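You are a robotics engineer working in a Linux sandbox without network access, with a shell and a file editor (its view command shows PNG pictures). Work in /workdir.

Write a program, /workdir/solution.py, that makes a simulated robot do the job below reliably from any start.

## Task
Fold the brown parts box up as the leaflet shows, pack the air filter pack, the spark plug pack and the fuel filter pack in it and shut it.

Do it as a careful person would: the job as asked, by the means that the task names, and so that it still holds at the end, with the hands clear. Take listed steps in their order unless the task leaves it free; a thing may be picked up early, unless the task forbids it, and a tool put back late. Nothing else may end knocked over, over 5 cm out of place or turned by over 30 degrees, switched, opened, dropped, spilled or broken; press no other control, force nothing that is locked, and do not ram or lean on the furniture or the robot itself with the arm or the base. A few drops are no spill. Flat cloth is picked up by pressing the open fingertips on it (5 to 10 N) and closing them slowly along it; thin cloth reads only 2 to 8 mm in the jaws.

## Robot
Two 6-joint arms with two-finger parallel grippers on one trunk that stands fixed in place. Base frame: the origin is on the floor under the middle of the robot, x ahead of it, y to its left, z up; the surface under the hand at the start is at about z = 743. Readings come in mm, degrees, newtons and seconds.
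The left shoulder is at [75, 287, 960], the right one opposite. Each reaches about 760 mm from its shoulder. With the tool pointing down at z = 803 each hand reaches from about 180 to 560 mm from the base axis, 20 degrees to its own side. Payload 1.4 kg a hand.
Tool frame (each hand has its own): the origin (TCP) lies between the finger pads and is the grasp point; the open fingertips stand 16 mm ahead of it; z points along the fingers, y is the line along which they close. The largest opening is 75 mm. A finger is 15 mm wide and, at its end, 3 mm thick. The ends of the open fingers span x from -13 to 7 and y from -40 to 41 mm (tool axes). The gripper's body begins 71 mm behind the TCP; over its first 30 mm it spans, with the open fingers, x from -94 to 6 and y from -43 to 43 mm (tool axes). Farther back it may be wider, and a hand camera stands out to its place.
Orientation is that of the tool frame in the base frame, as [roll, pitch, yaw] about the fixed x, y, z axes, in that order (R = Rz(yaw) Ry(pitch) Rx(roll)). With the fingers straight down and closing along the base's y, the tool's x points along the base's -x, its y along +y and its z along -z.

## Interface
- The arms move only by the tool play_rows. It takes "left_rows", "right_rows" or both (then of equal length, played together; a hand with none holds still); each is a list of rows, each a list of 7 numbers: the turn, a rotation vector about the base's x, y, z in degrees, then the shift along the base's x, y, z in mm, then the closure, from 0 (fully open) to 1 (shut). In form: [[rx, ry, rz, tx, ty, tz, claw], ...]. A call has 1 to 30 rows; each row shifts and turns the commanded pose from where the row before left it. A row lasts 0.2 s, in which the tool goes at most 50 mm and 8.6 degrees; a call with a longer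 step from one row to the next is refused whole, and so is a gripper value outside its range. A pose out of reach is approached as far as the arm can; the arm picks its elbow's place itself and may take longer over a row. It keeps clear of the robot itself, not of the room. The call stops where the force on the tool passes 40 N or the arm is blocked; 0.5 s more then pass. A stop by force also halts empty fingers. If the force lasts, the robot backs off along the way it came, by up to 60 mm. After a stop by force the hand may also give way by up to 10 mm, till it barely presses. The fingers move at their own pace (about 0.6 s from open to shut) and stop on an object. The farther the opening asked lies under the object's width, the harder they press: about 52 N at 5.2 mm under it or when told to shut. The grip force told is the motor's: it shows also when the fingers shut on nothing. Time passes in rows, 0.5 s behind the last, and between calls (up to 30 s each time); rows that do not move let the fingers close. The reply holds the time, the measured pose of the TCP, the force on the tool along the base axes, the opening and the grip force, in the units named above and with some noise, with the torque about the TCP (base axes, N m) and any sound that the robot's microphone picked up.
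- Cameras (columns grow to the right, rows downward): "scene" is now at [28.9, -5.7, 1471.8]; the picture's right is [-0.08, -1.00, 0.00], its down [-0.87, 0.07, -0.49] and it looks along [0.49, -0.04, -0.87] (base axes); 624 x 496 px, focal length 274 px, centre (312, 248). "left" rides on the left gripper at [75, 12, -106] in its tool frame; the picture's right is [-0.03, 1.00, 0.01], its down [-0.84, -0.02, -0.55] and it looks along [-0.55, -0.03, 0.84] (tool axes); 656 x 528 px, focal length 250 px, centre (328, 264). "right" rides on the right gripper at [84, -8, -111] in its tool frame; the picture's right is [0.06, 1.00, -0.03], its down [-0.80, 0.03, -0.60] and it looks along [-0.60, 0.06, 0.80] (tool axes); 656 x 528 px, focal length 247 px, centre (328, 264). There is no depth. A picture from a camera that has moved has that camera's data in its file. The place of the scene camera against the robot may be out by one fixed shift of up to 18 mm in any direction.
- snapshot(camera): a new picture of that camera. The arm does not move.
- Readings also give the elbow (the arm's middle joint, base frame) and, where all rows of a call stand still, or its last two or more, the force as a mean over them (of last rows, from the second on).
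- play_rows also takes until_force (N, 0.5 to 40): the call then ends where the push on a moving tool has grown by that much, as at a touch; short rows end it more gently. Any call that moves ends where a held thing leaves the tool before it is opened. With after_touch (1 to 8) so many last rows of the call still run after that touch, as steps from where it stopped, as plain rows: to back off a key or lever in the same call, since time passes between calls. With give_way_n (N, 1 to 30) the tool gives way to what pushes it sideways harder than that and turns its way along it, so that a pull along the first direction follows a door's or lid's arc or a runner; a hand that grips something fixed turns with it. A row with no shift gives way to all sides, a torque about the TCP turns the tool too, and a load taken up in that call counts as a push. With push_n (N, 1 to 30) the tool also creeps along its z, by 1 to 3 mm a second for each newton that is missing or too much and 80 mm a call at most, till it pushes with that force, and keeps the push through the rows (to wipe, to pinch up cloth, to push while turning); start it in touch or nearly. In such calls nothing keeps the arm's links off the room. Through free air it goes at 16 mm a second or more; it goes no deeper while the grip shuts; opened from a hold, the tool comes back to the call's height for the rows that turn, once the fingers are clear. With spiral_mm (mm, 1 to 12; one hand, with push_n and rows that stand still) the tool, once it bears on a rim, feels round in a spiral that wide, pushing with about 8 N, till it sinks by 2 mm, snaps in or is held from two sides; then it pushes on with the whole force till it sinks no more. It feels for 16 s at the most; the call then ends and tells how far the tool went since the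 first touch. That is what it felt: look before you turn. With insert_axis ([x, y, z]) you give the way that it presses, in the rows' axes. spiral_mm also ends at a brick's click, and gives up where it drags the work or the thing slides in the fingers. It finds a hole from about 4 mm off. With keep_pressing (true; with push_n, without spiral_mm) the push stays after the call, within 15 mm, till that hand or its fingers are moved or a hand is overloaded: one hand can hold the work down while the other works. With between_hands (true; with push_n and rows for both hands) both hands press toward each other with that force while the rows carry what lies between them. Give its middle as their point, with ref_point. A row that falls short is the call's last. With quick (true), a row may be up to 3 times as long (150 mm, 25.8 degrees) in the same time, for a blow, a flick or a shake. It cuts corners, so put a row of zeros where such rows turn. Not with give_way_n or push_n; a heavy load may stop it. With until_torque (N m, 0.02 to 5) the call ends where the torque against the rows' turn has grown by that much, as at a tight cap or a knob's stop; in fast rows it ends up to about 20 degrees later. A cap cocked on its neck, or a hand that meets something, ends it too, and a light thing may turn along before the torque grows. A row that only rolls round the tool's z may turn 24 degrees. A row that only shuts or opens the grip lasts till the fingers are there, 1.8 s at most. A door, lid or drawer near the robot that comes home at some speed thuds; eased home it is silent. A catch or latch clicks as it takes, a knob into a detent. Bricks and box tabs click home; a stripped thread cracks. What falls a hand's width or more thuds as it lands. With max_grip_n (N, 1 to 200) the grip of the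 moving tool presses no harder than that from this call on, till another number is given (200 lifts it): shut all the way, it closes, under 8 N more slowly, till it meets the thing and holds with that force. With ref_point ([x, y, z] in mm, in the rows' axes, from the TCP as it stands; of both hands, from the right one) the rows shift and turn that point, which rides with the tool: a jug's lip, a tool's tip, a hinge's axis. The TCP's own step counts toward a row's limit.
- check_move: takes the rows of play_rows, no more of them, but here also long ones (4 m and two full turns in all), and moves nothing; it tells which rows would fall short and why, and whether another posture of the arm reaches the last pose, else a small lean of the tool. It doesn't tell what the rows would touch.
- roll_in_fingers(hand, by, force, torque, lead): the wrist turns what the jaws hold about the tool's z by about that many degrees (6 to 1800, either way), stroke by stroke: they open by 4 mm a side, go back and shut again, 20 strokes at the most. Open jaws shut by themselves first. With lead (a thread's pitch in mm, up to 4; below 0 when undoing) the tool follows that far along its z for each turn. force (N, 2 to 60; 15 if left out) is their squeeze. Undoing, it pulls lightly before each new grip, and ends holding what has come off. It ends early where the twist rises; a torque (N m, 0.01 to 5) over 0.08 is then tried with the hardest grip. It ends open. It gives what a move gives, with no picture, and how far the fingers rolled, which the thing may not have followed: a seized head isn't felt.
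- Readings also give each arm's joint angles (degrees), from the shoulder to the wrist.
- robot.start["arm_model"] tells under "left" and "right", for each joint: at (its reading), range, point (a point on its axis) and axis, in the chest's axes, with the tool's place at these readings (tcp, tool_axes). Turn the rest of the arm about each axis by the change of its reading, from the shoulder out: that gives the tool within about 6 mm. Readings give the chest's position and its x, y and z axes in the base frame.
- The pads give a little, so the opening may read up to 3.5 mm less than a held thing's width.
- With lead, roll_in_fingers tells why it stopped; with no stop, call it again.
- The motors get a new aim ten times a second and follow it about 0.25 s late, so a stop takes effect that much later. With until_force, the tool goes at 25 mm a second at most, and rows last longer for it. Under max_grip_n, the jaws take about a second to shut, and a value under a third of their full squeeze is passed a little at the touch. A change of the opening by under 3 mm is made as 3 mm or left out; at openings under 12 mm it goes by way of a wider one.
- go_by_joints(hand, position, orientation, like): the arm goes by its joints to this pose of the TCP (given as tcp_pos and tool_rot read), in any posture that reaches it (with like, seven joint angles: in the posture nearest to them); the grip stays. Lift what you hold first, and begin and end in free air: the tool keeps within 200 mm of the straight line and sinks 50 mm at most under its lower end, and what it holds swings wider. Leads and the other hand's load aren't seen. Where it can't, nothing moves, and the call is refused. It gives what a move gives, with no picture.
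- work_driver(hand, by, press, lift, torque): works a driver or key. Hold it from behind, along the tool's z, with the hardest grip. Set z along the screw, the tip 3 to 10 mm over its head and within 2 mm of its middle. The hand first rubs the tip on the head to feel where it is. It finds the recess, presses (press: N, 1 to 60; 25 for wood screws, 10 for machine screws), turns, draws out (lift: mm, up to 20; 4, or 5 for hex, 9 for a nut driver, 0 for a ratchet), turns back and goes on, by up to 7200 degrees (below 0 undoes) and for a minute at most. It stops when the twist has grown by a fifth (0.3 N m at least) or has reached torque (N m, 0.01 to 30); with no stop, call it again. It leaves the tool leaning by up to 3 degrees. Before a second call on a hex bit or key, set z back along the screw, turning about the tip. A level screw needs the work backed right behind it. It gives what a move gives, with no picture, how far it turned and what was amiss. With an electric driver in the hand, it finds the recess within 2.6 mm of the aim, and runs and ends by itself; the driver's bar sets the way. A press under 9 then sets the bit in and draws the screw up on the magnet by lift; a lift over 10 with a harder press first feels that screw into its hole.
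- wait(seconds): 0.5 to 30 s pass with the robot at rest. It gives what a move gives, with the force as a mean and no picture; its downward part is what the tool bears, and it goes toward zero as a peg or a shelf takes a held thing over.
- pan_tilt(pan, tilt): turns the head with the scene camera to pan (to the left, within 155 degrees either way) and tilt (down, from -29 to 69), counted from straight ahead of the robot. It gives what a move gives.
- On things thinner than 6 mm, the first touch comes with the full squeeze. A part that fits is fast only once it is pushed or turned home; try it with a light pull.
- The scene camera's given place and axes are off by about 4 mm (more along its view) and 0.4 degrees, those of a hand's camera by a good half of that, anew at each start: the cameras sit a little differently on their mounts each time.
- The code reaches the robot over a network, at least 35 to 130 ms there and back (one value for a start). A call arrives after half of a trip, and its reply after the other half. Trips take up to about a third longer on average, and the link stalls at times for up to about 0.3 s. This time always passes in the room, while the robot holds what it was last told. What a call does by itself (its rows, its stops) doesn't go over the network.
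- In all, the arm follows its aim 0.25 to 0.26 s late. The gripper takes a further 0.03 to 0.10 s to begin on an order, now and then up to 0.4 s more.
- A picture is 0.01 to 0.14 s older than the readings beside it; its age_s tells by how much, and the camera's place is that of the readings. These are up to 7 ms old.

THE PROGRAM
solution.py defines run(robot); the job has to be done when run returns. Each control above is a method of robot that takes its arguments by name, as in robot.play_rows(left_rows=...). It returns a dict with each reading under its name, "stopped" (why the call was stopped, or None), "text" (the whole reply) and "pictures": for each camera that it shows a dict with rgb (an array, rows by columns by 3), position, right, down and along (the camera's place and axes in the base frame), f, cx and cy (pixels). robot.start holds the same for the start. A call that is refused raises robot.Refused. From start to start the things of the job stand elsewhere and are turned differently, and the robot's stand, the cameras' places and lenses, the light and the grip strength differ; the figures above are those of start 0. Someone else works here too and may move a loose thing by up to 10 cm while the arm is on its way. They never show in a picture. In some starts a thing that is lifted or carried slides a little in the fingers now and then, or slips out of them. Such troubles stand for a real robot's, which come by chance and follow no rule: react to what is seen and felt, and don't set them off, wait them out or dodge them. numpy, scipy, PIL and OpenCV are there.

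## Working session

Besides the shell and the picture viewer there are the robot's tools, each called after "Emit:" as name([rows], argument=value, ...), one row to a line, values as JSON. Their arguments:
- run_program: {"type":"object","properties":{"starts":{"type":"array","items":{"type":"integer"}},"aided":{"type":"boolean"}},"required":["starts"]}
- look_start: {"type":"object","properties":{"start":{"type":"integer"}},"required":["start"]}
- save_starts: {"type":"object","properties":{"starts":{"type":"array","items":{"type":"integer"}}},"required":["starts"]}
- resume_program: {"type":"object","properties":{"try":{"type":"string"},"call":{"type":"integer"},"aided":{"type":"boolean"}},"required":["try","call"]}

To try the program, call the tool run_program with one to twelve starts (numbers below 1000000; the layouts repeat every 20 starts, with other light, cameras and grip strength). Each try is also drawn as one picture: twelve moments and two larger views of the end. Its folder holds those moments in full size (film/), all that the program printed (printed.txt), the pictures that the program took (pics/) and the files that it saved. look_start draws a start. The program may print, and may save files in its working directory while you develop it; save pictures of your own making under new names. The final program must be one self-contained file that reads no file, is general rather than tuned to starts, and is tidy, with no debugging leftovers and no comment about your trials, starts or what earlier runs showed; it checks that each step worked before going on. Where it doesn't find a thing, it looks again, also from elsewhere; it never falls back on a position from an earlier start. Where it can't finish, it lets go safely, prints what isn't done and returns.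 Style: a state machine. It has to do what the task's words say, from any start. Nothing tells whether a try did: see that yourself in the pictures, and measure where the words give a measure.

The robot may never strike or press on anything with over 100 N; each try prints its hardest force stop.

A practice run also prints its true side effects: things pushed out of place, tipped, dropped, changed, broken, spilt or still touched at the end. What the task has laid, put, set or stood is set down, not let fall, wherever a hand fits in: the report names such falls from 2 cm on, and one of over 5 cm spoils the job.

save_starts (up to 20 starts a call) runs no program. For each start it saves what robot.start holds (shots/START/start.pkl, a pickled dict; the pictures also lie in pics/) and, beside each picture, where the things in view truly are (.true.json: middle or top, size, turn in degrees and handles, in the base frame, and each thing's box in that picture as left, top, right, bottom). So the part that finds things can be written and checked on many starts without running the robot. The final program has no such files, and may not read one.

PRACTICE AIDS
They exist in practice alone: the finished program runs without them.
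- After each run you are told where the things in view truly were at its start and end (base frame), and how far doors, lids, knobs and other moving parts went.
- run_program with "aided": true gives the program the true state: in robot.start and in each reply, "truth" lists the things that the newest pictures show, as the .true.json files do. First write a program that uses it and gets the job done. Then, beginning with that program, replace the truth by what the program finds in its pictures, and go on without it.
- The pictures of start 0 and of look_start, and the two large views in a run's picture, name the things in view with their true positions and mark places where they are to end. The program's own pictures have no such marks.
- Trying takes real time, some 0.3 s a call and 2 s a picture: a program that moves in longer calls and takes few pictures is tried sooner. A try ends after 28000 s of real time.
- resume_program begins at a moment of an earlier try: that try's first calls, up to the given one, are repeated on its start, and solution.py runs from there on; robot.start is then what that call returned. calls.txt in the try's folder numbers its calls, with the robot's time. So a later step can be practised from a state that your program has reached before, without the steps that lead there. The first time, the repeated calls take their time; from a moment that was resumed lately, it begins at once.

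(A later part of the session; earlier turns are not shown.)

```bash
cd /workdir && cat src/pack.py src/find.py; cat q.sh f.sh pr.sh ed.py; cat tmp/lib.py tmp/mos.py
```

```text
# ---- Packing ----

PACK_GRIP = 12.0
CARRY = 85.0         # height of a carried pack's underside
SLOTS = {"air filter pack": -2.0, "spark plug pack": -57.0, "fuel filter pack": 56.0}


def grasp(pack, turn, pitch, roll):
    """Tool pose in the pack's frame; a positive pitch leans the hand toward its camera."""
    return tool_at([0, 0, pack.size[2] - 10 + abs(roll) / 5], rz(turn) @ DOWN @ ry(-pitch) @ rx(roll), np.array([0, 0, 8.0]))


def raised(T, height):
    return pose(UP * height) @ T


class Packer(Folder):
    """The moves with the packs."""

    def __init__(self, robot):
        super().__init__(robot)
        self.packs = {}
        self.load = None                 # the hand that holds a pack, and the pose in which it took it
        self.decoys = []                 # places where something only had a pack's colour

    def seek(self, names):
        """Finds packs with the head camera; it looks on until each shows clearly."""
        best = {}
        for view in self.look_around():
            for name in names:
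                found = [pack for pack in find_packs(view, name, self.box[2, 3])
                         if sum(n == name and gap(T, pack.T)[0] < 30 for n, T in self.decoys) < 2]
                if found and (name not in best or found[0].misfit < best[name].misfit):
                    best[name] = found[0]
                    note("seek", name, found[0].T[:2, 3], found[0].size, round(found[0].misfit, 1), len(found))
            if len(best) == len(names) and all(pack.misfit < 3.2 for pack in best.values()):
                break
        self.packs.update(best)
        self.park(*HANDS)
        if len(best) < len(names):
            raise Trouble(f"the {min(set(names) - set(best))} is not to be seen")

    def plan_grasp(self, pack, goals, boxed, hands=HANDS):
        """The easiest hand, grasp and goal with which a pack can be taken to one of the goals."""
        body = np.array([[x, y, -80] for x in (-100, 110) for y in (-50, 50)])

        def cost(choice):
            hand, how = choice
            crowded = np.clip(10 - self.bench.room(apply(pack.T @ grasp(pack, *how), body)), 0, 40).sum()
            return abs(how[1]) + 3 * abs(how[2]) + 0.4 * crowded + (self.arm[hand].side * pack.T[1, 3] < 0) * 15

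        def fits(hand, T):
            return all(self.arm[hand].solve_anew(pose(d) @ T) is not None for d in ((-5, 0, 0), (5, 0, CARRY)))

        choices = [(hand, (turn, pitch, roll)) for hand in hands for turn in (0, 180)
                   for pitch in range(-10 if boxed else -40, 31, 10) for roll in (0, -8, 8, -16, 16)]
        for hand, how in sorted(choices, key=cost):
            if gap(pack.T, pose(self.arm[hand].chain.point[0]))[0] < 740 and fits(hand, pack.T @ grasp(pack, *how)):
                for goal in (T @ pose(R=rz(turn)) for T in goals for turn in (0, 180)):
                    if fits(hand, goal @ grasp(pack, *how[:2], 0)):
                        return hand, how, goal
        return None

    def sight(self, hand, name, near):
        """The pack as this hand's camera sees it, turned like the given pose; None if it doesn't."""
        for pack in find_packs(self.look(hand), name, self.box[2, 3]):
            if gap(pack.T, near)[0] < 140:
                pack.T = pack.T @ pose(R=rz(180 * (gap(pack.T, near)[1] > 90)))
                note("sight", name, pack.T[:2, 3], np.array(gap(pack.T, near)), pack.size, round(pack.misfit, 1))
                return pack
        return None

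    def reach(self, hand, T, height):
        """Comes down on a pose from above, making up for how far the hand trails; gives the height that is lacking."""
        arm, lag = self.arm[hand], np.zeros(3)
        for _ in range(2):
            self.rig.move(hand, [Way(pose(lag) @ raised(T, height), step=15, rows=2, exact=False)])
            lag = np.clip(lag + 0.8 * (raised(T, height) - arm.true_pose())[:3, 3], -6, 6)
        self.rig.move(hand, [Way(pose(lag) @ T, step=7, exact=False)])
        return arm.true_pose()[2, 3] - T[2, 3]

    def pick(self, name, goals, boxed):
        """Takes a pack up; gives the hand, and the pose in which it is to set the pack down."""
        pack, hands = self.packs[name], HANDS
        for _ in range(4):
            plan = self.plan_grasp(pack, goals, boxed, hands)
            if plan is None:
                raise Trouble(f"the {name} lies out of reach")
            hand, how, goal = plan
            hands, expected, over = (hand,), pack.T, raised(pack.T @ grasp(pack, *how), CARRY)
            self.fly(hand, over, 0.0)
            self.rig.rest()
            pack = self.sight(hand, name, expected)
            if pack is None:
                self.decoys.append((name, expected))
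                raise Trouble(f"the {name} is not where it was seen")
            if gap(pack.T, expected)[0] < 12 and gap(pack.T, expected)[1] < 10:
                break
        note("pick", hand, how)
        arm, T = self.arm[hand], pack.T @ grasp(pack, *how)
        self.rig.grip(hand, max(0.0, 1 - (pack.size[1] + 24) / OPENING))
        if self.reach(hand, T, 26) > 7:
            raise Trouble(f"a finger has landed on the {name}")
        self.rig.move(hand, [Way(claw=1.0), Way(rows=9)], max_grip_n=PACK_GRIP)
        note("width", arm.width, pack.size[1])
        if abs(arm.width - pack.size[1] + 1) > 6:
            self.release(hand)
            raise Trouble(f"the {name} is not between the fingers")
        self.load = hand, T
        return hand, goal @ grasp(pack, *how[:2], 0)

    def release(self, hand):
        arm = self.arm[hand]
        self.load, self.rig.carrying = None, False
        self.rig.move(hand, [Way(claw=max(0.0, 1 - (arm.width + 9) / OPENING)), Way(rows=4)])
        self.rig.move(hand, [Way(raised(arm.goal(), 25), step=7, exact=False), Way(raised(arm.goal(), CARRY), exact=False)], max_grip_n=200)

    def move_pack(self, name, goals, boxed=False):
        """Carries a pack to the first of the goals that can be reached; gives the pack as the hand then sees it."""
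        hand, T = self.pick(name, goals, boxed)
        arm, width = self.arm[hand], self.arm[hand].width

        def check_hold():
            if arm.width < width - 6:
                self.load = None
                raise Trouble(f"the {name} has slipped out of the fingers")

        self.rig.carrying = True
        self.rig.move(hand, [Way(raised(arm.goal(), CARRY), step=15, exact=False)])
        check_hold()
        q = arm.solve_anew(raised(T, CARRY))
        if abs(q[0] - arm.q[0]) > 100:
            self.fly(hand, self.leaning(hand, pose([310, 310 * arm.side, T[2, 3] + CARRY], arm.chain.fk((q + arm.q) / 2)[:3, :3])))
        self.fly(hand, raised(T, CARRY))
        check_hold()
        lack = self.reach(hand, T, 58 if boxed else 20)
        note("lack", round(lack, 1), arm.width)
        check_hold()
        if lack > 19:
            raise Trouble(f"the {name} has come down on something")
        self.release(hand)
        self.rig.rest()
        return self.sight(hand, name, T @ pose(R=DOWN))

    def put_back(self):
        """Returns a pack that is still in the fingers to where it was taken."""
        (hand, T), self.load = self.load, None
        if self.arm[hand].width > 12:
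            self.rise(hand, CARRY + 15)
            self.fly(hand, raised(T, CARRY))
            self.reach(hand, T, 20)
        self.release(hand)

    def free_spots(self, name, busy):
        """Poses on the bare bench where a pack is out of the way and easy to take, the handiest first."""
        pack = self.packs[name]
        taken = busy | self.bench.cover([p.corners() for n, p in self.packs.items() if n != name], 24)
        outline = np.array([[x, y, 0] for x in (-0.5, -0.25, 0, 0.25, 0.5) for y in (-0.5, 0, 0.5)]) * pack.size
        spots = []
        for x, y, side, yaw in itertools.product(range(200, 661, 15), range(120, 601, 15), (-1, 1), (0, -45, 45, 90)):
            T = flat_pose([x, y * side, self.box[2, 3], yaw])
            P = apply(T, outline)
            depth, room = self.bench.depth(P).min(), self.bench.room(P).min()
            if depth > 10 and room > 15 and np.hypot(x - 60, y - 300) < 600 and not taken[self.bench.cell(P)].any():
                tight = max(0, 25 - depth) + max(0, 40 - room) / 2
                spots.append((10 * tight + np.hypot(x - 390, y - 380) + 0.3 * gap(T, pack.T)[0] + abs(yaw) / 3, side, T))
        spots.sort(key=lambda spot: spot[0])
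        return [T for side in np.sign(pack.T[1, 3]) * np.array([1, -1]) for T in [T for _, s, T in spots if s == side][:8]]

    def work_zone(self, *frames):
        """The cells that the card passes on its way through the frames, and those that the hands need round the last."""
        hands = apply(frames[-1], [[x, y, 0] for x in (-190, 190) for y in (-255, 385)])
        return self.bench.cover([shape for B in frames for shape in blank_shapes(B)], 14) | self.bench.cover([hands])

    def is_boxed(self, name, pack):
        """Whether a pack lies low in the tray, clear of the wings, the flap and the other packs' places."""
        corners = apply(inv(self.box), pack.corners())
        return bool((np.abs(corners - [0, 3, 0]) < (86, 70, 40)).all()) and abs(corners[:, 0].mean() - SLOTS[name]) < 12

    def box_pack(self, name):
        """Lays a pack lengthwise in its third of the tray, by way of a better place if it lies awkwardly."""
        slot = pose(apply(self.box, [SLOTS[name], 0, 1]), self.box[:3, :3] @ rz(90) @ self.flip)
        if self.plan_grasp(self.packs[name], [slot], True) is None:
            self.move_pack(name, self.free_spots(name, self.work_zone(self.box)))
            self.seek([name])
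        pack = self.move_pack(name, [slot], True)
        if pack is None or not self.is_boxed(name, pack):
            raise Trouble(f"the {name} is not seen to lie in its place in the box")


# ---- Packs and bench ----

PACKS = {"air filter pack": (96.0, 57.0, 22.0), "spark plug pack": (86.0, 26.0, 24.0), "fuel filter pack": (66.0, 32.0, 24.5)}
CUBE = np.array([[x, y, z] for x in (-0.5, 0.5) for y in (-0.5, 0.5) for z in (0, 1)])
COMPASS = np.array([[np.cos(a), np.sin(a)] for a in np.radians(np.arange(0, 360, 7.5))])


class Pack:
    """A cuboid lying on a level surface."""

    def __init__(self, x, z, misfit=0.0):
        self.T, self.size, self.misfit = flat_pose([x[0], x[1], z, x[2]]), np.array(x[3:6]), misfit

    def corners(self, margin=0.0):
        return apply(self.T, CUBE * (self.size + [2 * margin, 2 * margin, 0]))


def coloured_patches(view, name):
    """The pixels of each patch with the pack's colour (orange, blue or green), by a loose and by a strict measure."""
    log = cv2.GaussianBlur(view.log, (0, 0), 0.7)
    a, b = log[..., 0] - log[..., 1], log[..., 1] - log[..., 2]
    excess = {"air": (a + 0.3 * b - 0.6) * (a > 0.38), "spark": (-a - b - 0.17) * (b < -0.05), "fuel": (-a - 0.13) * (b > 0.17)}[name.split()[0]]
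    bridge, least = (9, 250) if view.arm else (3, 25)
    for level, thin in ((0.0, 1), (0.13, 3 if view.arm else 1)):
        mask = cv2.morphologyEx((excess > level).astype(np.uint8), cv2.MORPH_OPEN, np.ones((thin, thin), np.uint8))
        count, labels = cv2.connectedComponents(cv2.dilate(mask, np.ones((bridge, bridge), np.uint8)))
        for k in 1 + np.nonzero(np.bincount(labels[mask > 0], minlength=count)[1:] > least)[0]:
            yield np.argwhere((labels == k) & (mask > 0))[:, ::-1].astype(float)


def find_packs(view, name, z):
    """All things in the picture that have the pack's colour and shape, the best first."""
    to_camera, found = inv(view.camera()), []
    for uv in coloured_patches(view, name):
        extent = (uv @ COMPASS.T).max(0) + 0.4
        (x, y), sides, yaw = cv2.minAreaRect(view.on_plane(uv, z + 14)[:, :2].astype(np.float32))
        if not 35 < max(sides) < 170 or np.hypot(x, y) > 900:
            continue

        def errors(p):
            return (view.pixels(apply(to_camera, Pack(p, z).corners())) @ COMPASS.T).max(0) + p[6] - extent

        length, width, height = PACKS[name]
        for size, odds in (((length, width, height), 0.0), ((length, height, width), 1.0), ((width, height, length), 1.5)):
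            for turn in (0, 90):
                prior = np.array([x, y, yaw + turn, *size, 0.0])
                p, e = gauss_newton(errors, prior, prior, np.r_[50, 50, 40, 0.02 * np.array(size), 0.6], 2.0, 8)
                pixel = apply(to_camera, [x, y, z])[2] / view.f
                found.append(Pack(p, z, np.abs(e).mean() * pixel + 12 * np.abs(p[3:6] / size - 1).max() + odds))
    return sorted((pack for pack in found if pack.misfit < (5.0 if view.arm else 9.0)), key=lambda pack: pack.misfit)


class Bench:
    """A map of the bare bench top round the blank; the blank and the packs count as bare."""

    CELL = 3.0
    ORIGIN = np.array([0.0, -750.0])

    def __init__(self, view, box, packs):
        self.z = box[2, 3]
        cells = np.stack(np.mgrid[:300, :500], -1) * self.CELL + self.ORIGIN
        top = sample(view.log, view.project(np.dstack([cells, np.full(cells.shape[:2], self.z)])), 0.0)
        top = cv2.GaussianBlur(top, (0, 0), 1.0)
        things = self.cover(blank_shapes(box) + [pack.corners(16) for pack in packs], 15) > 0
        ring = (self.cover(blank_shapes(box), 40) > 0) & ~things
        colour = np.median(top[ring & (top[..., 1] > np.median(top[ring][:, 1]))], 0)
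        off = cv2.GaussianBlur(top - colour, (0, 0), 1.5)
        like = (np.abs(off.mean(2)) < 0.6) & (np.ptp(off, axis=2) < 0.14)
        smooth = np.hypot(*np.gradient(top.mean(2))) < 0.06
        bare = cv2.morphologyEx((like & smooth | things).astype(np.uint8), cv2.MORPH_OPEN, np.ones((7, 7), np.uint8))
        labels = cv2.connectedComponents(bare)[1]
        _, spots, stats, _ = cv2.connectedComponentsWithStats((labels != labels[self.cell(box[:3, 3])]).astype(np.uint8))
        bare = (spots == 0) | (stats[spots, cv2.CC_STAT_AREA] < 60)
        hull = cv2.fillConvexPoly(np.zeros(bare.shape, np.uint8), cv2.convexHull(np.argwhere(bare & ~things)[:, ::-1].astype(np.int32)), 1)
        self.depths = self.signed(hull) + 3
        self.rooms = self.signed(bare & (hull > 0) | (np.maximum.accumulate(self.depths, 0) < 40)) + 3

    def depth(self, P):
        """How far inside the bench's edge these points lie."""
        return self.depths[self.cell(P)]

    def room(self, P):
        """How far they lie from whatever stands on the bench."""
        return self.rooms[self.cell(P)]

    def cell(self, P):
        index = np.clip(np.round((np.asarray(P)[..., :2] - self.ORIGIN) / self.CELL).astype(int), 0, [299, 499])
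        return index[..., 0], index[..., 1]

    def cover(self, shapes, margin=0.0):
        """The cells within a margin of some convex shapes."""
        mask = np.zeros((300, 500), np.uint8)
        for corners in shapes:
            cv2.fillConvexPoly(mask, cv2.convexHull(np.stack(self.cell(corners)[::-1], -1).astype(np.int32)), 1)
        return (self.signed(mask) > -margin).astype(np.uint8)

    def signed(self, mask):
        """How far each cell lies inside the mask (mm)."""
        inside, outside = (cv2.distanceTransform(m.astype(np.uint8), cv2.DIST_L2, 5) for m in (mask > 0, mask == 0))
        return (np.minimum(inside, 300) - np.minimum(outside, 300)) * self.CELL


def blank_shapes(box):
    return [apply(box, [(x, y, 0) for x, y in outline]) for _, _, _, outline in PANELS.values()]
#!/bin/bash
# q.sh RUN [grep pattern]: compact log
for d in $(ls -d runs/${1}*); do echo "## $d"; sed -z -E 's/ *# [0-9]+ stops so far[^\n]*\n//g' $d/printed.txt | sed 's/ *$//' | grep -v '^$' | grep -v -E '^  survey|\^|^    |^  File|Traceback' | grep -E "${2:-.}" | sed -E 's/\[ +/[/g; s/  +/ /g; s/\. / /g; s/\.\]/]/g; s/ filter pack| plug pack//g; s/the commanded pose is now the measured one//' | cut -c1-${W:-170}; done
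W=${W:-260} ./q.sh $1 "${2:-.}" | sed -E 's/ ?T ([a-z_:+-]+ )?n[0-9]+ ([-0-9]+ [-0-9]+) [0-9]+ ([-0-9]+) [0-9]+ d \[[^]]*\]/ T \1\2 \3/' | grep -v -E "^T (air|spark|fuel)"
for d in runs/$1*; do W=130 ./q.sh $(basename $d) 'pry|^T n|Trouble|#' | sed -E 's/^T (pry)?(:[a-z+-]*)? ?n.*\]/\2/' | tr '\n' ' ' | sed 's/ pry/\npry/g'; echo; done
class F:
    def __init__(s,p): s.p='/workdir/'+p; s.s=open(s.p).read()
    def sub(s,a,b):
        assert a in s.s,a
        s.s=s.s.replace(a,b); open(s.p,'w').write(s.s); return s
    def cut(s,a,b,new):
        i=s.s.index(a); j=s.s.index(b,i) if b else len(s.s); s.s=s.s[:i]+new+s.s[j:]; open(s.p,'w').write(s.s); return s
import sys; sys.path.insert(0,'/workdir/tmp')
from u import *
for _n in ('kin','model','arm','view','find'): exec(compile(open(f'/workdir/src/{_n}.py').read(),_n,'exec'))
np.set_printoptions(suppress=True,linewidth=200,precision=2)
import glob
def note(*a,**k): pass
def views(run):
    d=glob.glob(f'/workdir/runs/{run}*')[0]; V=pickle.load(open(d+'/views.pkl','rb')); fs=sorted(glob.glob(d+'/pics/*.png'),key=lambda f:int(f.split('/')[-1].split('_')[0])); fs=fs[-len(V):]
    st=start(7); arms={h:Arm(h,st) for h in HANDS}
    for r,f in zip(V,fs):
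        assert r['cam'] in f
        v=View.__new__(View); v.rgb=cv2.imread(f)[...,::-1].copy(); v.log=np.log(v.rgb.astype(np.float32)+6); v.f=r['f']; v.centre=r['centre']; v.arm=arms.get(r['cam']); v.name=r['cam']
        v.camera=lambda *a,C=r['C']:C; v.gripper=cv2.imdecode(r['gripper'],0); v.slope=v.bench=None; v.r=r
        for h,(T,w,q) in r['hands'].items():
            if h!=v.name: a=arms[h]; a.width=w; a.q_read=q; a.as_read=T; v.hide(a)
        yield v
def align(v,box,angles):
    x=np.zeros(6); S=stacked_poses(angles); T=inv(v.camera())@box
    f=lambda x:T@small_pose(x)@S
    for reach in (10,5,3) if v.arm else (4,3,3):
        m,n=match_edges(v,f(x),reach); x,e=gauss_newton(lambda x:misses(v,f(x),m),x,0,np.array([3,3,1.5,.3,.3,1]),max(.6,reach/5))
    return box@small_pose(x),x,(abs(e)<1.2).sum()/max(n,40)
def overlay(v,box,angles,size=(400,320)):
    P=inv(v.camera())@box@stacked_poses(angles); Q=place(P,EDGE_OWNER,EDGE); uv=v.pixels(Q[in_sight(P,Q)]); m=v.rgb[...,::-1]
    if v.arm is None: c=v.project(apply(box,[0,60,0])).astype(int); o=c-[110,88]; k=size[0]/220; m=m[o[1]:o[1]+176,o[0]:o[0]+220]
    else: o=0; k=size[0]/656
    m=cv2.resize(m,size,interpolation=cv2.INTER_CUBIC); m=cv2.convertScaleAbs(m,alpha=min(2,235/np.percentile(m,97)))
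    for p in (uv-o+.5)*k-.5:
        if 0<=p[0]<size[0]-1 and 0<=p[1]<size[1]-1: m[int(round(p[1])),int(round(p[0]))]=(255,255,0)
    return m if v.arm is None else m[::-1,::-1]
def sheet(ims,cols=3):
    ims=list(ims)
    while len(ims)%cols: ims.append(ims[0]*0)
    cv2.imwrite('/workdir/tmp/a.png',np.vstack([np.hstack(ims[i:i+cols]) for i in range(0,len(ims),cols)]))
import sys,glob,cv2,numpy as np
# mos.py run cols scale sel...   sel: index into sorted pics (python slice or int); hand pics are turned upright
fs=sorted(glob.glob(glob.glob(f'/workdir/runs/{sys.argv[1]}*')[0]+'/pics/*.png'))
cols=int(sys.argv[2]); sc=float(sys.argv[3]); sel=[]
for a in sys.argv[4:]:
    if a in('left','right','scene'): fs=[f for f in fs if a in f]; continue
    sel+= fs[slice(*[int(x) if x else None for x in a.split(':')])] if ':' in a else [fs[int(a)]]
ims=[]
for f in sel:
    m=cv2.imread(f)
    if 'scene' in f: m=cv2.resize(m[130:380,157:467],(656,528),interpolation=cv2.INTER_CUBIC)
    else: m=m[::-1,::-1].copy()
    m=cv2.convertScaleAbs(m,alpha=min(2,235/np.percentile(m,97)))
    m=cv2.resize(m,None,fx=sc,fy=sc,interpolation=cv2.INTER_AREA); cv2.putText(m,f.split('/')[-1][:-4],(3,14),0,.5,(0,255,255),1); ims.append(m)
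while len(ims)%cols: ims.append(ims[0]*0)
cv2.imwrite('/workdir/tmp/a.png',np.vstack([np.hstack(ims[i:i+cols]) for i in range(0,len(ims),cols)]))
```

```bash
cd /workdir && ls runs | tail -30; grep -v '^ *$' runs/068_start34/printed.txt | tail -50 | cut -c1-220
```

```text
058_start26
058_start28
058_start4
059_start28
060_start17
060_start22
060_start26
060_start4
061_start17
062_start17
063_start22
064_start17
065_start17
066_start17
067_start17
068_start24
068_start30
068_start31
068_start32
068_start33
068_start34
068_start35
068_start36
068_start38
068_start39
069_start30
070_start30
071_start30
072_start30
073_start30
T fold_lid_panel:flap n606 392 -88 743 -1 0 d [ 9. -0. -1.] flap=68
T end n607 392 -88 743 -1 0 d [ 9. -0. -1.] 
==  wings call 607 t 881.5
T end n610 392 -88 743 -1 0 d [ 9. -0. -1.] 
==  back call 610 t 887.6
  locate right 0.73 184 [-0.1  3.8 -0.1] {}
  wall 8.7
  flap 2.5
  flap 2.5
T  n619 392 -89 742 -1 0 d [9. 4. 0.] flap=48 lid=12
 6/0/-0 11/0/0 15/0/0 19/0/0 23/0/-0 27/0/-0 31/0/-1 35/0/-0 38/0/-0 42/0/-1 46/0/-1 49/0/-1 53/0/-2 57/0/-2 60/0/-3 65/0/-2 69/0/0 73/0/-0 78/0/-1 82/0/-1 87/0/-1 91/0/-2 96/0/-2 
 16/2/5 22/1/2 27/1/4 
T  n650 392 -89 742 -1 0 d [9. 4. 0.] flap=68 lid=27 back=90
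T raise_back n652 392 -89 742 -1 0 d [9. 4. 0.] lid=11 back=52
  locate right 0.7 166 [1.3 0.4 0.1] {}
  judge right {'back': 35}
T end n655 392 -89 742 -1 0 d [10.  5.  0.] rim=92 inner=87
==  shut call 655 t 948.4
T  n658 393 -92 742 -1 0 d [9. 8. 0.] lid=56 back=90
T   air f [391.0, -88.0, 756.0] -91.0 0 [100.0, 60.0, 23.0]
T   spark [336.0, -90.0, 756.0] 88.0 0 [86.0, 26.0, 24.0]
T   fuel  [450.0, -96.0, 756.0] -91.0 0 [64.0, 31.0, 24.0]
  lag [-2.5 12.9  0.4]
T  n671 393 -90 742 -2 0 d [9. 6. 0.] flap=115 lid=73 back=85
T   air f [391.0, -85.0, 756.0] -92.0 0 [100.0, 60.0, 23.0]
T   spark [335.0, -86.0, 756.0] 88.0 0 [86.0, 26.0, 24.0]
T   fuel  [450.0, -93.0, 756.0] -92.0 0 [64.0, 31.0, 24.0]
  lag [ 0.2 -1.1 -5.8]
T  n676 393 -89 742 -2 0 d [9. 5. 0.] flap=119 lid=81
T  n679 393 -109 742 -4 0 d [ 9. 25.  0.] flap=93
T   air f [392.0, -103.0, 756.0] -94.0 0 [100.0, 60.0, 23.0]
T   spark [336.0, -103.0, 756.0] 86.0 0 [86.0, 26.0, 24.0]
T   fuel  [450.0, -114.0, 756.0] -94.0 0 [64.0, 31.0, 24.0]
T swing_lid n682 393 -109 742 -4 0 d [ 9. 25.  0.] 
  judge scene {'back': 88, 'lid': 90}
  locate scene 0.47 419 [  6.7 -19.6   0.8] {}
T end n688 393 -109 742 -4 0 d [16.  5.  0.] 
==  press call 688 t 993.0
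  locate right 0.8 173 [ -6.1 -28.6  -3.8] {}
  judge right {'lid': 90}
  locate right 0.79 179 [ 0.  -0.6 -0.1] {}
T inspect n693 393 -109 742 -4 0 d [ 10. -24.   0.] 
  press [  0.1 -61.2  49.9]
T press_down:right n699 393 -109 742 -4 0 d [ 10. -24.   0.] 
  locate right 0.7 174 [-6.2 -5.6 -0.7] {}
  judge right {'lid': 90}
  locate right 0.7 175 [-0.1 -0.1  0. ] {}
T inspect n705 393 -109 742 -4 0 d [  3. -29.   0.] 
T end n708 393 -109 742 -4 0 d [  3. -29.   0.] 
FINAL done flap=93 fear-=90 rim=92 inner=87 front=90 side-=90 lid=81 wing-=100 wing+=99 fear+=90 bear-=89 back=87 side+=90 bear+=89
```

```bash
cd /workdir && ls runs/068_start34 runs/068_start34/film; python3 tmp/mos.py 068_start34 3 0.6 right -7:
```

```text
runs/068_start34:
calls.txt
film
film.png
pics
printed.txt
solution.py
state_back_610.pkl
state_clear_23.pkl
state_clear_45.pkl
state_done_708.pkl
state_ears_225.pkl
state_ears_280.pkl
state_ears_347.pkl
state_front_348.pkl
state_lock_399.pkl
state_pack_409.pkl
state_place_46.pkl
state_place_63.pkl
state_place_81.pkl
state_press_688.pkl
state_shut_655.pkl
state_sides_115.pkl
state_wings_476.pkl
state_wings_607.pkl
views.pkl

runs/068_start34/film:
00_0s.png
01_65s.png
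02_215s.png
03_349s.png
04_478s.png
05_630s.png
06_668s.png
07_806s.png
08_882s.png
09_949s.png
10_1019s.png
11_1023s.png
```

View /workdir/tmp/a.png

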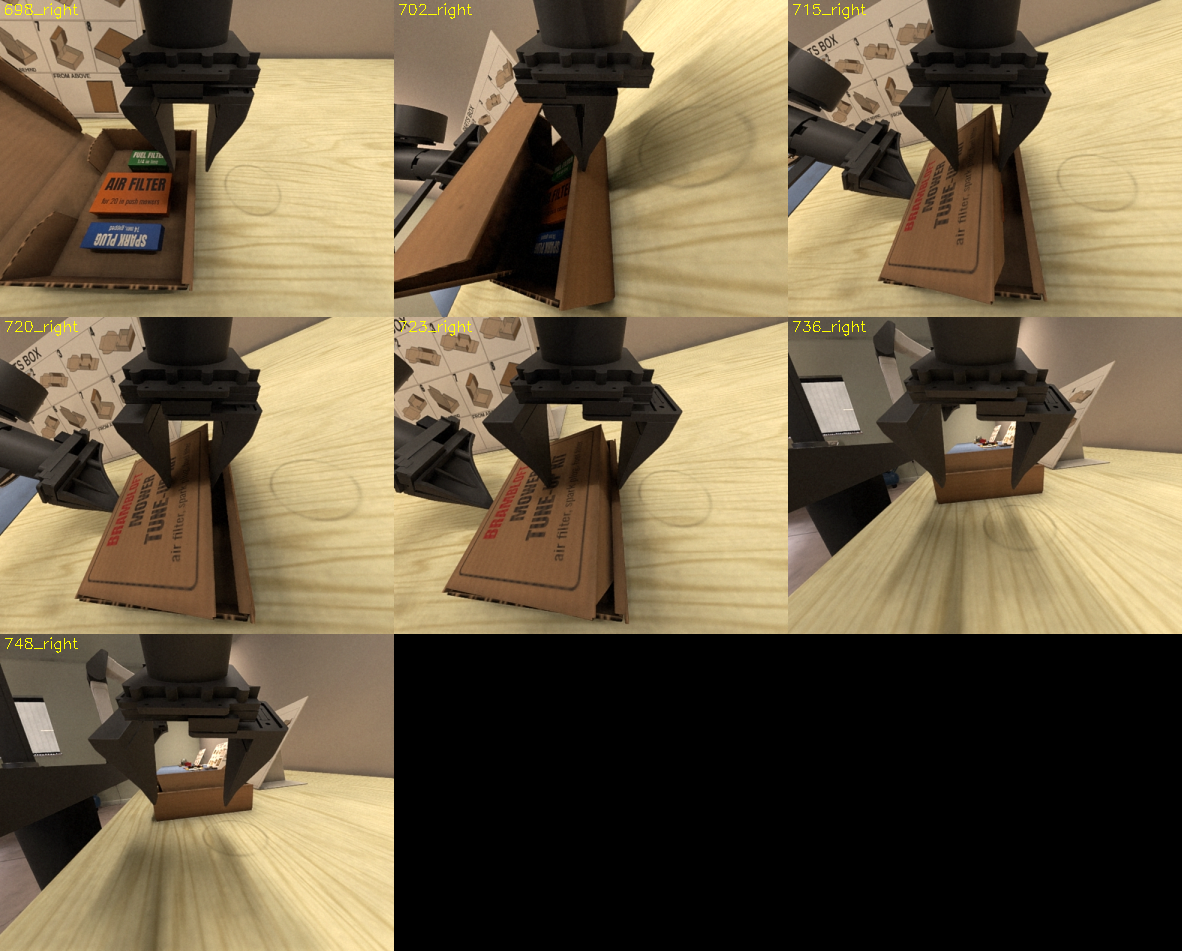

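```bash
cd /workdir && cat src/view.py
```

```text
# ---- Pictures ----

class View:
    """A picture with its camera; a hand camera's place follows the arm's calibration."""

    def __init__(self, picture, arm=None):
        self.rgb = np.asarray(picture["rgb"])
        self.log = np.log(self.rgb.astype(np.float32) + 6)
        self.f = float(picture["f"])
        self.centre = np.array([picture["cx"], picture["cy"]], float) - 0.5
        u, _, vt = np.linalg.svd(np.array([picture["right"], picture["down"], picture["along"]], float).T)
        self.given = pose(picture["position"], u @ vt)
        self.arm = arm
        self.name = arm.name if arm else "scene"
        self.fix = np.zeros(6)           # the scene camera's error
        self.bench = None
        self.slope = None
        self.gripper = np.zeros(self.rgb.shape[:2], np.uint8)
        if arm:
            self.state = arm.state()
            self.width = arm.width
            self.bracket = inv(arm.as_read) @ self.given
            for part in gripper_parts(self.width):
                fill(self.gripper, self, apply(self.from_tool(arm.mount), part))
            self.gripper = cv2.dilate(self.gripper, np.ones((9, 9), np.uint8))

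    def hide(self, arm):
        """Masks an arm that does not carry this camera."""
        to_camera, mask = inv(self.camera()), np.zeros_like(self.gripper)
        joints = arm.state()[0]
        for part in gripper_parts(arm.width) + [HAND_CAMERA]:
            fill(mask, self, apply(to_camera @ arm.true_pose(), part))
        for a, b in zip(joints[1:5], joints[2:]):
            fill(mask, self, apply(to_camera, np.vstack([a + LINK, b + LINK])))
        self.gripper |= cv2.dilate(mask, np.ones((7, 7), np.uint8))

    def from_tool(self, mount):
        return inv(self.bracket @ small_pose(mount))

    def camera(self, offset=None, mount=None):
        if self.arm is None:
            return self.given @ small_pose(self.fix if mount is None else mount)
        return self.arm.true_pose(self.state, offset) @ inv(self.from_tool(self.arm.mount if mount is None else mount))

    def pixels(self, Q):
        return Q[..., :2] / np.maximum(Q[..., 2:], 1.0) * self.f + self.centre

    def project(self, P):
        return self.pixels(apply(inv(self.camera()), P))

    def on_plane(self, uv, z):
        C = self.camera()
        uv = np.asarray(uv, float)
        d = np.concatenate([(uv - self.centre) / self.f, np.ones(uv.shape[:-1] + (1,))], -1) @ C[:3, :3].T
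        return C[:3, 3] + d * (z - C[2, 3]) / d[..., 2:]

    def off_bench(self, uv):
        """Which pixels look past the bench's edge, where the background is darker than the card."""
        return np.ones(len(uv), bool) if self.bench is None else self.bench.depth(self.on_plane(uv, self.bench.z)) < 6


def small_pose(m):
    return pose(m[:3], rot(m[3:]))


def sample(image, uv, outside=np.nan):
    """Bilinear samples of a float image at pixel places of any shape."""
    flat = np.clip(uv.reshape(-1, 2), -9, 9999).astype(np.float32)
    pad = (-len(flat)) % 512
    grid = np.vstack([flat, np.zeros((pad, 2), np.float32)]).reshape(-1, 512, 2)
    out = cv2.remap(image, grid, None, cv2.INTER_LINEAR, borderMode=cv2.BORDER_CONSTANT, borderValue=(outside,) * 4)
    return out.reshape((-1,) + image.shape[2:])[:len(flat)].reshape(uv.shape[:-1] + image.shape[2:])


def in_polygon(polygon, P):
    """Which of the points P[..., 2] lie in the polygon."""
    inside = np.zeros(P.shape[:-1], bool)
    for (x0, y0), (x1, y1) in zip(polygon, polygon[1:] + polygon[:1]):
        if y0 != y1:
            inside ^= ((y0 > P[..., 1]) != (y1 > P[..., 1])) & (P[..., 0] < x0 + (x1 - x0) * (P[..., 1] - y0) / (y1 - y0))
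    return inside


def edge_samples(step=5.0):
    """Points along all panels' edges in the flat blank, with outward normals and panel numbers."""
    points, normals, owners = [], [], []
    for k, (_, _, _, polygon) in enumerate(PANELS.values()):
        corners = np.array(polygon, float)
        sense = np.sign(cv2.contourArea(corners.astype(np.float32), True))
        for a, b in zip(corners, np.roll(corners, -1, 0)):
            length = np.linalg.norm(b - a)
            d = (b - a) / length
            for t in np.arange(4, length - 3, step):
                points.append([*(a + d * t), 0])
                normals.append([d[1] * sense, -d[0] * sense, 0])
                owners.append(k)
    return np.array(points), np.array(normals), np.array(owners)


EDGE, EDGE_NORMAL, EDGE_OWNER = edge_samples()
_free = ~np.any([in_polygon(p[3], (EDGE + EDGE_NORMAL * 6)[:, :2]) for p in PANELS.values()], 0)
OUTLINE, OUTWARD = EDGE[_free], EDGE_NORMAL[_free]
TONES = np.array([[1 / 3, 1.5, 0], [1 / 3, -1.5, 0.7], [1 / 3, 0, -0.7]], np.float32)      # lightness, redness, yellowness
BENCH_OVER_CARD = np.array([0.15, 0.4, 0.45], np.float32)     # the bench is lighter than the card, most so in blue


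def flat_pose(b):
    return pose(b[:3], rz(b[3]))


def find_blank(view, z, angles):
    """Searches a picture for the panels that lie flat: [x, y, z, yaw] and the share of their outline that shows."""
    cell = 3.0
    xs, ys = np.arange(-100, 1000, cell), np.arange(-750, 750, cell)
    grid = np.stack([*np.meshgrid(xs, ys, indexing="ij"), np.full((len(xs), len(ys)), z)], -1)
    top = sample(cv2.GaussianBlur(view.log, (0, 0), 0.7), view.project(grid))
    light = cv2.GaussianBlur(top @ BENCH_OVER_CARD, (0, 0), 1.0)
    gx, gy = np.gradient(light)
    warm = cv2.erode((top[..., 0] - top[..., 2] > 0.12).astype(np.uint8), np.ones((5, 5), np.uint8))
    size = np.maximum(np.hypot(gx, gy), 0.03)
    gx, gy = np.nan_to_num(gx / size * warm), np.nan_to_num(gy / size * warm)
    best = (0, None)
    flat = place(stacked_poses(angles), EDGE_OWNER[_free], OUTLINE)[:, 2] < 6
    P, N = OUTLINE[flat][::2], OUTWARD[flat][::2]
    i0, i1, j0, j1 = 100, 250, 130, 370
    for yaw in np.arange(-180, 180, 2.0):
        shifts = np.round(P @ rz(yaw).T / cell).astype(int)
        score = np.zeros((i1 - i0, j1 - j0), np.float32)
        for (di, dj, _), n in zip(shifts, N @ rz(yaw).T):
            a = max(0, -(i0 + di))
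            window = (slice(i0 + di + a, i1 + di), slice(j0 + dj, j1 + dj))
            part = np.maximum(gx[window] * n[0] + gy[window] * n[1], 0) ** 2
            score[a:a + len(part)] += part
        i, j = np.unravel_index(score.argmax(), score.shape)
        if score[i, j] > best[0]:
            best = (score[i, j], np.array([xs[i0 + i], ys[j0 + j], z, yaw]))
    return best[1], best[0] / len(P)


def place(poses, owner, P):
    """Flat-blank points carried by their panels."""
    return np.einsum("nij,nj->ni", poses[owner, :3, :3], P) + poses[owner, :3, 3]


def fill(mask, view, corners):
    """Paints a convex body, given by its corners in camera coordinates."""
    near, far = corners[corners[:, 2] < 15], corners[corners[:, 2] >= 15]
    if len(far):
        cuts = [a + (b - a) * (15 - a[2]) / (b[2] - a[2]) for a in near for b in far]
        uv = view.pixels(np.vstack([far, *cuts]))
        cv2.fillConvexPoly(mask, cv2.convexHull(np.round(np.clip(uv, -3e4, 3e4) * 4).astype(np.int32)), 1, shift=2)


def card_mask(view, poses, panels=range(len(NAMES))):
    """Where the panels, posed in camera coordinates, cover the picture."""
    mask = np.zeros(view.rgb.shape[:2], np.uint8)
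    for k in panels:
        fill(mask, view, apply(poses[k], [(x, y, z) for x, y in PANELS[NAMES[k]][3] for z in (-THICK / 2, THICK / 2)]))
    return mask


def silhouette(view, poses):
    """The edge points that stand against the background: panel numbers, blank points, pixels and normals."""
    Q = place(poses, EDGE_OWNER, EDGE)
    uv = view.pixels(Q)
    along = view.pixels(place(poses, EDGE_OWNER, EDGE + np.cross(EDGE_NORMAL, [0, 0, 1]))) - uv
    stretch = np.linalg.norm(along, axis=1)
    n = along[:, ::-1] * [1, -1] / np.maximum(stretch, 1e-9)[:, None]
    n *= np.sign(((view.pixels(place(poses, EDGE_OWNER, EDGE + EDGE_NORMAL)) - uv) * n).sum(1, keepdims=True))
    P = EDGE.copy()
    P[:, 2] = THICK / 2 * np.sign(((view.pixels(place(poses, EDGE_OWNER, EDGE + [0, 0, 1])) - uv) * n).sum(1))
    uv = view.pixels(place(poses, EDGE_OWNER, P))
    covered = (card_mask(view, poses) | view.gripper).astype(np.float32)
    ok = (Q[:, 2] > 40) & (stretch > 0.1) & (sample(view.gripper.astype(np.float32), uv, 1.0) == 0)
    for d in (2.5, 6.0):
        ok &= sample(covered, uv + n * d, 1.0) < 0.3
    return EDGE_OWNER[ok], P[ok], uv[ok], n[ok]


def match_edges(view, poses, reach):
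    """Finds the card's silhouette near its expected place; gives the matches and the number looked for."""
    owner, P, uv, n = silhouette(view, poses)
    if len(P) == 0:
        return (owner, P, uv, n), 0
    along = n[:, ::-1] * [1, -1]
    s = np.arange(-reach - 2, reach + 2.01, 0.5)
    line = uv[:, None] + n[:, None] * s[None, :, None]
    image = cv2.GaussianBlur(view.log, (0, 0), 0.6 if reach < 8 else 1.2)
    colour = sum(sample(image, line + k * along[:, None]) for k in (-1.5, 0, 1.5)) / 3
    light = colour @ BENCH_OVER_CARD
    warm = colour[..., 0] - colour[..., 2]
    step = light[:, 4:] - light[:, :-4]
    step = np.nan_to_num(np.maximum(step, np.minimum(-step, warm[:, :-4] - warm[:, 4:]) * view.off_bench(uv)[:, None])) * (warm[:, :-4] > 0.25)
    i = np.clip(np.argmax(step * (1 - 0.3 * np.abs(s[2:-2]) / reach), 1), 1, step.shape[1] - 2)
    k = np.arange(len(i))
    a, b, c = step[k, i - 1], step[k, i], step[k, i + 1]
    shift = s[2:-2][i] + 0.5 * np.clip(0.5 * (a - c) / np.minimum(a - 2 * b + c, -1e-6), -1, 1)
    ok = (b > 0.07) & (a > 0) & (c > 0)
    return (owner[ok], P[ok], (uv + n * shift[:, None])[ok], n[ok]), len(P)


def misses(view, poses, matches):
    owner, P, uv, n = matches
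    return ((view.pixels(place(poses, owner, P)) - uv) * n).sum(1)


def in_sight(poses, Q):
    """Which points no panel hides; all in camera coordinates."""
    clear = Q[:, 2] > 40
    for T, (_, _, _, polygon) in zip(poses, PANELS.values()):
        eye, P = inv(T)[:3, 3], apply(inv(T), Q)
        through = (P[:, 2] * eye[2] < 0) & (np.abs(P[:, 2]) > 2)
        t = eye[2] / np.where(through, eye[2] - P[:, 2], 1.0)
        clear &= ~(through & in_polygon(polygon, (eye + (P - eye) * t[:, None])[:, :2]))
    return clear


def family(name):
    """A panel's number, with those of the panels that it carries."""
    return [NAMES.index(name)] + [k for child, panel in PANELS.items() if panel[0] == name for k in family(child)]


def edge_evidence(view, poses, panels):
    """How well the visible edges of some panels lie on edges of the picture; below zero if mostly they do not."""
    if view.slope is None:
        gv, gu = np.gradient(cv2.GaussianBlur(view.log.mean(2), (0, 0), 1.2 if view.arm else 0.7))
        view.slope = np.dstack([gu, gv, view.gripper]).astype(np.float32)
    mine = np.isin(EDGE_OWNER, panels)
    owner, Q = EDGE_OWNER[mine], place(poses, EDGE_OWNER[mine], EDGE[mine])
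    uv = view.pixels(Q)
    along = view.pixels(place(poses, owner, EDGE[mine] + np.cross(EDGE_NORMAL[mine], [0, 0, 1]))) - uv
    stretch = np.maximum(np.linalg.norm(along, axis=1), 1e-9)
    n = along[:, ::-1] * [1, -1] / stretch[:, None]
    scale = view.f / np.maximum(Q[:, 2], 40)
    g = sample(view.slope, uv[:, None] + (n * (0.5 + 2.2 * scale)[:, None])[:, None] * np.linspace(-1, 1, 7)[None, :, None])
    size = np.hypot(g[..., 0], g[..., 1]) + 1e-9
    fit = (np.abs((g[..., :2] * n[:, None]).sum(2) / size) ** 12 * np.clip(size / 0.025 - 0.3, 0, 1)).max(1)
    seen = in_sight(poses, Q) & (g[..., 2].sum(1) == 0)
    return float(((fit - 0.55) * np.minimum(stretch / scale, 1))[seen].sum())


def first_hits(poses, rays, panels):
    """For each ray of a camera, the depth at which it meets one of the panels, and that panel's number."""
    depth, label = np.full(len(rays), np.inf), np.full(len(rays), -1)
    for k in panels:
        eye, way = inv(poses[k])[:3, 3], rays @ poses[k][:3, :3]
        for face in (-THICK / 2, THICK / 2):
            t = (face - eye[2]) / (way[:, 2] + 1e-12)
            hit = (t > 0) & (t < depth) & in_polygon(PANELS[NAMES[k]][3], (eye + way * t[:, None])[:, :2])
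            depth[hit], label[hit] = t[hit], k
    return depth, label


def region_costs(view, box, choices):
    """For each choice of fold angles, how badly it parts the picture into faces of even colour."""
    to_camera = inv(view.camera()) @ box
    shapes = [stacked_poses(angles) for angles in choices]
    moving = np.nonzero(np.ptp(shapes, axis=0).reshape(len(NAMES), -1).max(1) > 1e-6)[0]
    step = 4 if view.arm else 1
    window = np.zeros_like(view.gripper)
    for shape in shapes:
        window |= card_mask(view, to_camera @ shape, moving)
    window = cv2.dilate(window, np.ones((6 * step + 3,) * 2, np.uint8)) > view.gripper
    rows, cols = (step * i for i in np.nonzero(window[::step, ::step]))
    rays = np.c_[(np.c_[cols, rows] - view.centre) / view.f, np.ones(len(rows))]
    colour = cv2.blur(view.log, (step, step))[rows, cols] @ TONES
    surely_card = np.min([card_mask(view, to_camera @ shape) for shape in shapes], 0) > view.gripper
    card = np.median(view.log[surely_card], 0) @ TONES
    still_depth, still_label = first_hits(to_camera @ shapes[0], rays, set(range(len(NAMES))) - set(moving))
    foreign = np.minimum((((colour - card)[:, 1:] / 0.16) ** 2).sum(1) + (np.maximum(colour[:, 0] - card[0] - 0.25, 0) / 0.2) ** 2, 1)
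    costs = []
    for shape in shapes:
        depth, label = first_hits(to_camera @ shape, rays, moving)
        label = np.where(depth < still_depth, label, still_label)
        normals = shape[:, :3, 2]
        face = np.r_[np.argmax(np.abs(normals @ normals.T) > 0.99, 1), -1][label]
        cost = np.where(face < 0, 1 - foreign, foreign).sum()
        for k in set(face) - {-1}:
            tone = colour[face == k, 0]
            cost += (np.minimum(((tone - np.median(tone)) / 0.3) ** 2, 1) - 0.15).sum()
        costs.append(cost)
    return np.array(costs) / max(len(rays), 1)


FINGER = np.array([[7, 0, 17], [7, 4, 17], [-2, 0, 17], [-2, 4, 17], [8, 0, -72], [8, 26, -72], [-60, 0, -72], [-60, 26, -72]], float)
HAND_CAMERA = np.array([[x, y, z] for x in (0, 110) for y in (-30, 30) for z in (-92, -145)], float)
LINK = np.array([[x, y, z] for x in (-36, 36) for y in (-36, 36) for z in (-36, 36)], float)


def gripper_parts(width):
    """Corner points of the convex pieces of a hand, in its tool frame."""
    body = np.array([[x, y, z] for x in (-94, 8) for y in (-50, 50) for z in (-68, -101)], float)
    wrist = np.array([[x, y, z] for x in (-76, -12) for y in (-32, 32) for z in (-101, -215)], float)
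    return [(FINGER + [0, width / 2, 0]) * [1, s, 1] for s in (-1, 1)] + [body, wrist]


def find_fingertips(view):
    """Tool points and pixels of those fingertips that stand out against their background."""
    T = view.from_tool(view.arm.mount)
    red = view.rgb[..., 0].astype(np.float32)
    out = []
    for s in (-1, 1) if view.width > 20 else (0,):
        point = np.array([5.1, s * (view.width / 2 + 1.8), 16.0])
        u, v = view.pixels(apply(T, point)).astype(int)
        window = red[v - 16:v + 22, u - 16:u + 17]
        light, dark = np.median(window[:5]), np.percentile(window[-6:], 12)
        if light < 1.6 * dark or window[:5].min() < 0.7 * light:
            continue
        fine = cv2.resize(window, None, fx=4, fy=4, interpolation=cv2.INTER_CUBIC) < (light + dark) / 2
        labels = cv2.connectedComponents(fine.astype(np.uint8))[1]
        rows, cols = np.nonzero(labels == np.bincount(labels[-8:][labels[-8:] > 0]).argmax())
        top = rows.min()
        if top > 20:
            out.append((point, np.array([(cols[rows < top + 8].mean() + 0.5) / 4 + u - 16.5, top / 4 + v - 16.5])))
    return out


def gauss_newton(residuals, x, prior, sigma, scale, rounds=4):
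    """Robust fit with a Gaussian prior; gives the parameters and the residuals."""
    x = x.copy()
    for k in range(rounds):
        e = residuals(x)
        if k % 2 == 0:
            J = np.array([(residuals(x + d) - e) / 0.02 for d in np.eye(len(x)) * 0.02]).T
        w = 1 / (1 + (e / scale) ** 2) / 1.8 ** 2
        H = J.T @ (J * w[:, None]) + np.diag(1 / sigma ** 2)
        x -= np.linalg.solve(H, J.T @ (w * e) + (x - prior) / sigma ** 2)
    return x, residuals(x)


OFFSET_SIGMA = np.array([0.7, 0.7, 0.9, 2.5, 2.5, 2.5])       # joint offsets of a start
WANDER_SIGMA = np.array([0.1, 0.1, 0.1, 0.25, 0.25, 0.25])    # and their change with posture
MOUNT_SIGMA = np.array([1.8, 1.8, 2.5, 0.25, 0.25, 0.25])
SCENE_SIGMA = np.array([8, 8, 9, 0.4, 0.4, 0.4])
FLAT = stacked_poses({})


def wrist_turn(view, B):
    """Wrist offsets that bring an uncalibrated hand camera near enough for matching the flat blank."""
    light = cv2.GaussianBlur(view.log @ BENCH_OVER_CARD, (0, 0), 2.5)
    gv, gu = np.gradient(light)
    warm = cv2.erode((view.log[..., 0] - view.log[..., 2] > 0.1).astype(np.uint8), np.ones((9, 9), np.uint8))
    slope = (np.dstack([gu, gv]) * (warm / np.maximum(np.hypot(gu, gv), 0.015))[..., None]).astype(np.float32)
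    P, N = apply(B, OUTLINE[::2]), OUTWARD[::2] @ B[:3, :3].T

    def score(offset):
        T = inv(view.camera(offset))
        uv = view.pixels(apply(T, P))
        n = view.pixels(apply(T, P + N)) - uv
        n /= np.maximum(np.linalg.norm(n, axis=1, keepdims=True), 1e-9)
        return (np.maximum((sample(slope, uv, 0.0) * n).sum(1), 0) ** 3).sum()

    steps = np.arange(-7, 7.1, 1.0)
    turns = np.stack(np.meshgrid(steps, steps, steps[::2]), -1).reshape(-1, 3)
    return max((view.arm.offset + np.r_[0, 0, 0, turn] for turn in turns), key=score)


def lock_on(view, T, reaches):
    """Matches the flat blank to one picture, with its pose T before the camera left free."""
    x = np.zeros(6)
    sigma = np.array([15, 15, 15, 4, 4, 4.0])
    for reach in reaches:
        view.matches, sought = match_edges(view, small_pose(x) @ T @ FLAT, reach)
        x, e = gauss_newton(lambda x: misses(view, small_pose(x) @ T @ FLAT, view.matches), x, 0, sigma, max(0.6, reach / 5))
    return (np.abs(e) < 1.2).sum() / max(sought, 40)


class Survey:
    """Fits the flat blank's place and all cameras' errors to pictures taken of it."""

    def __init__(self, arms, place, scene):
        self.arms, self.place, self.scene = arms, np.array(place, float), scene
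        self.shots = []

    def add(self, view):
        """Takes the picture in if the blank's outline is found in it."""
        view.fix = self.scene
        B = flat_pose(self.place)
        first = view.arm and not any(v.name == view.name for v in self.shots)
        share = lock_on(view, inv(view.camera(wrist_turn(view, B) if first else None)) @ B, (20, 14, 8, 4, 3) if view.arm else (5, 3, 3))
        note("survey", view.name, round(share, 2))
        if share > 0.5:
            view.tips = find_fingertips(view) if view.arm else []
            view.wander = np.zeros(6)
            self.shots.append(view)
            self.fit()
        return share > 0.5

    def fit(self):
        arms = list(self.arms.values())
        x = np.r_[np.ravel([[a.base_offset, a.mount] for a in arms]), self.scene, self.place, np.ravel([v.wander for v in self.shots])]
        prior = np.zeros(len(x))
        prior[30:34] = self.place
        sigma = np.r_[np.tile(np.r_[OFFSET_SIGMA, MOUNT_SIGMA], 2), SCENE_SIGMA, 30, 30, 15, 8, np.tile(WANDER_SIGMA, len(self.shots))]
        memo = {}

        def errors(x, i, view):
            k = 12 * HANDS.index(view.name) if view.arm else 18
            offset, mount = x[k:k + 6] + x[34 + 6 * i:40 + 6 * i], x[k + 6:k + 12]
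            key = (i, np.r_[offset, mount, x[30:34]].tobytes())
            if key not in memo:
                tips = [view.pixels(apply(view.from_tool(mount), p)) - at for p, at in view.tips] * 12
                memo[key] = np.concatenate([misses(view, inv(view.camera(offset, mount)) @ flat_pose(x[30:34]) @ FLAT, view.matches), *tips])
            return memo[key]

        for scale in (6.0, 2.0, 0.6):
            x, _ = gauss_newton(lambda x: np.concatenate([errors(x, i, v) for i, v in enumerate(self.shots)]), x, prior, sigma, scale, 2)
        for k, a in enumerate(arms):
            a.base_offset, a.mount = x[12 * k:12 * k + 6], x[12 * k + 6:12 * k + 12]
            a.offset = a.base_offset.copy()
        self.scene, self.place = x[24:30], x[30:34]
        for i, view in enumerate(self.shots):
            view.wander = x[34 + 6 * i:40 + 6 * i]
```

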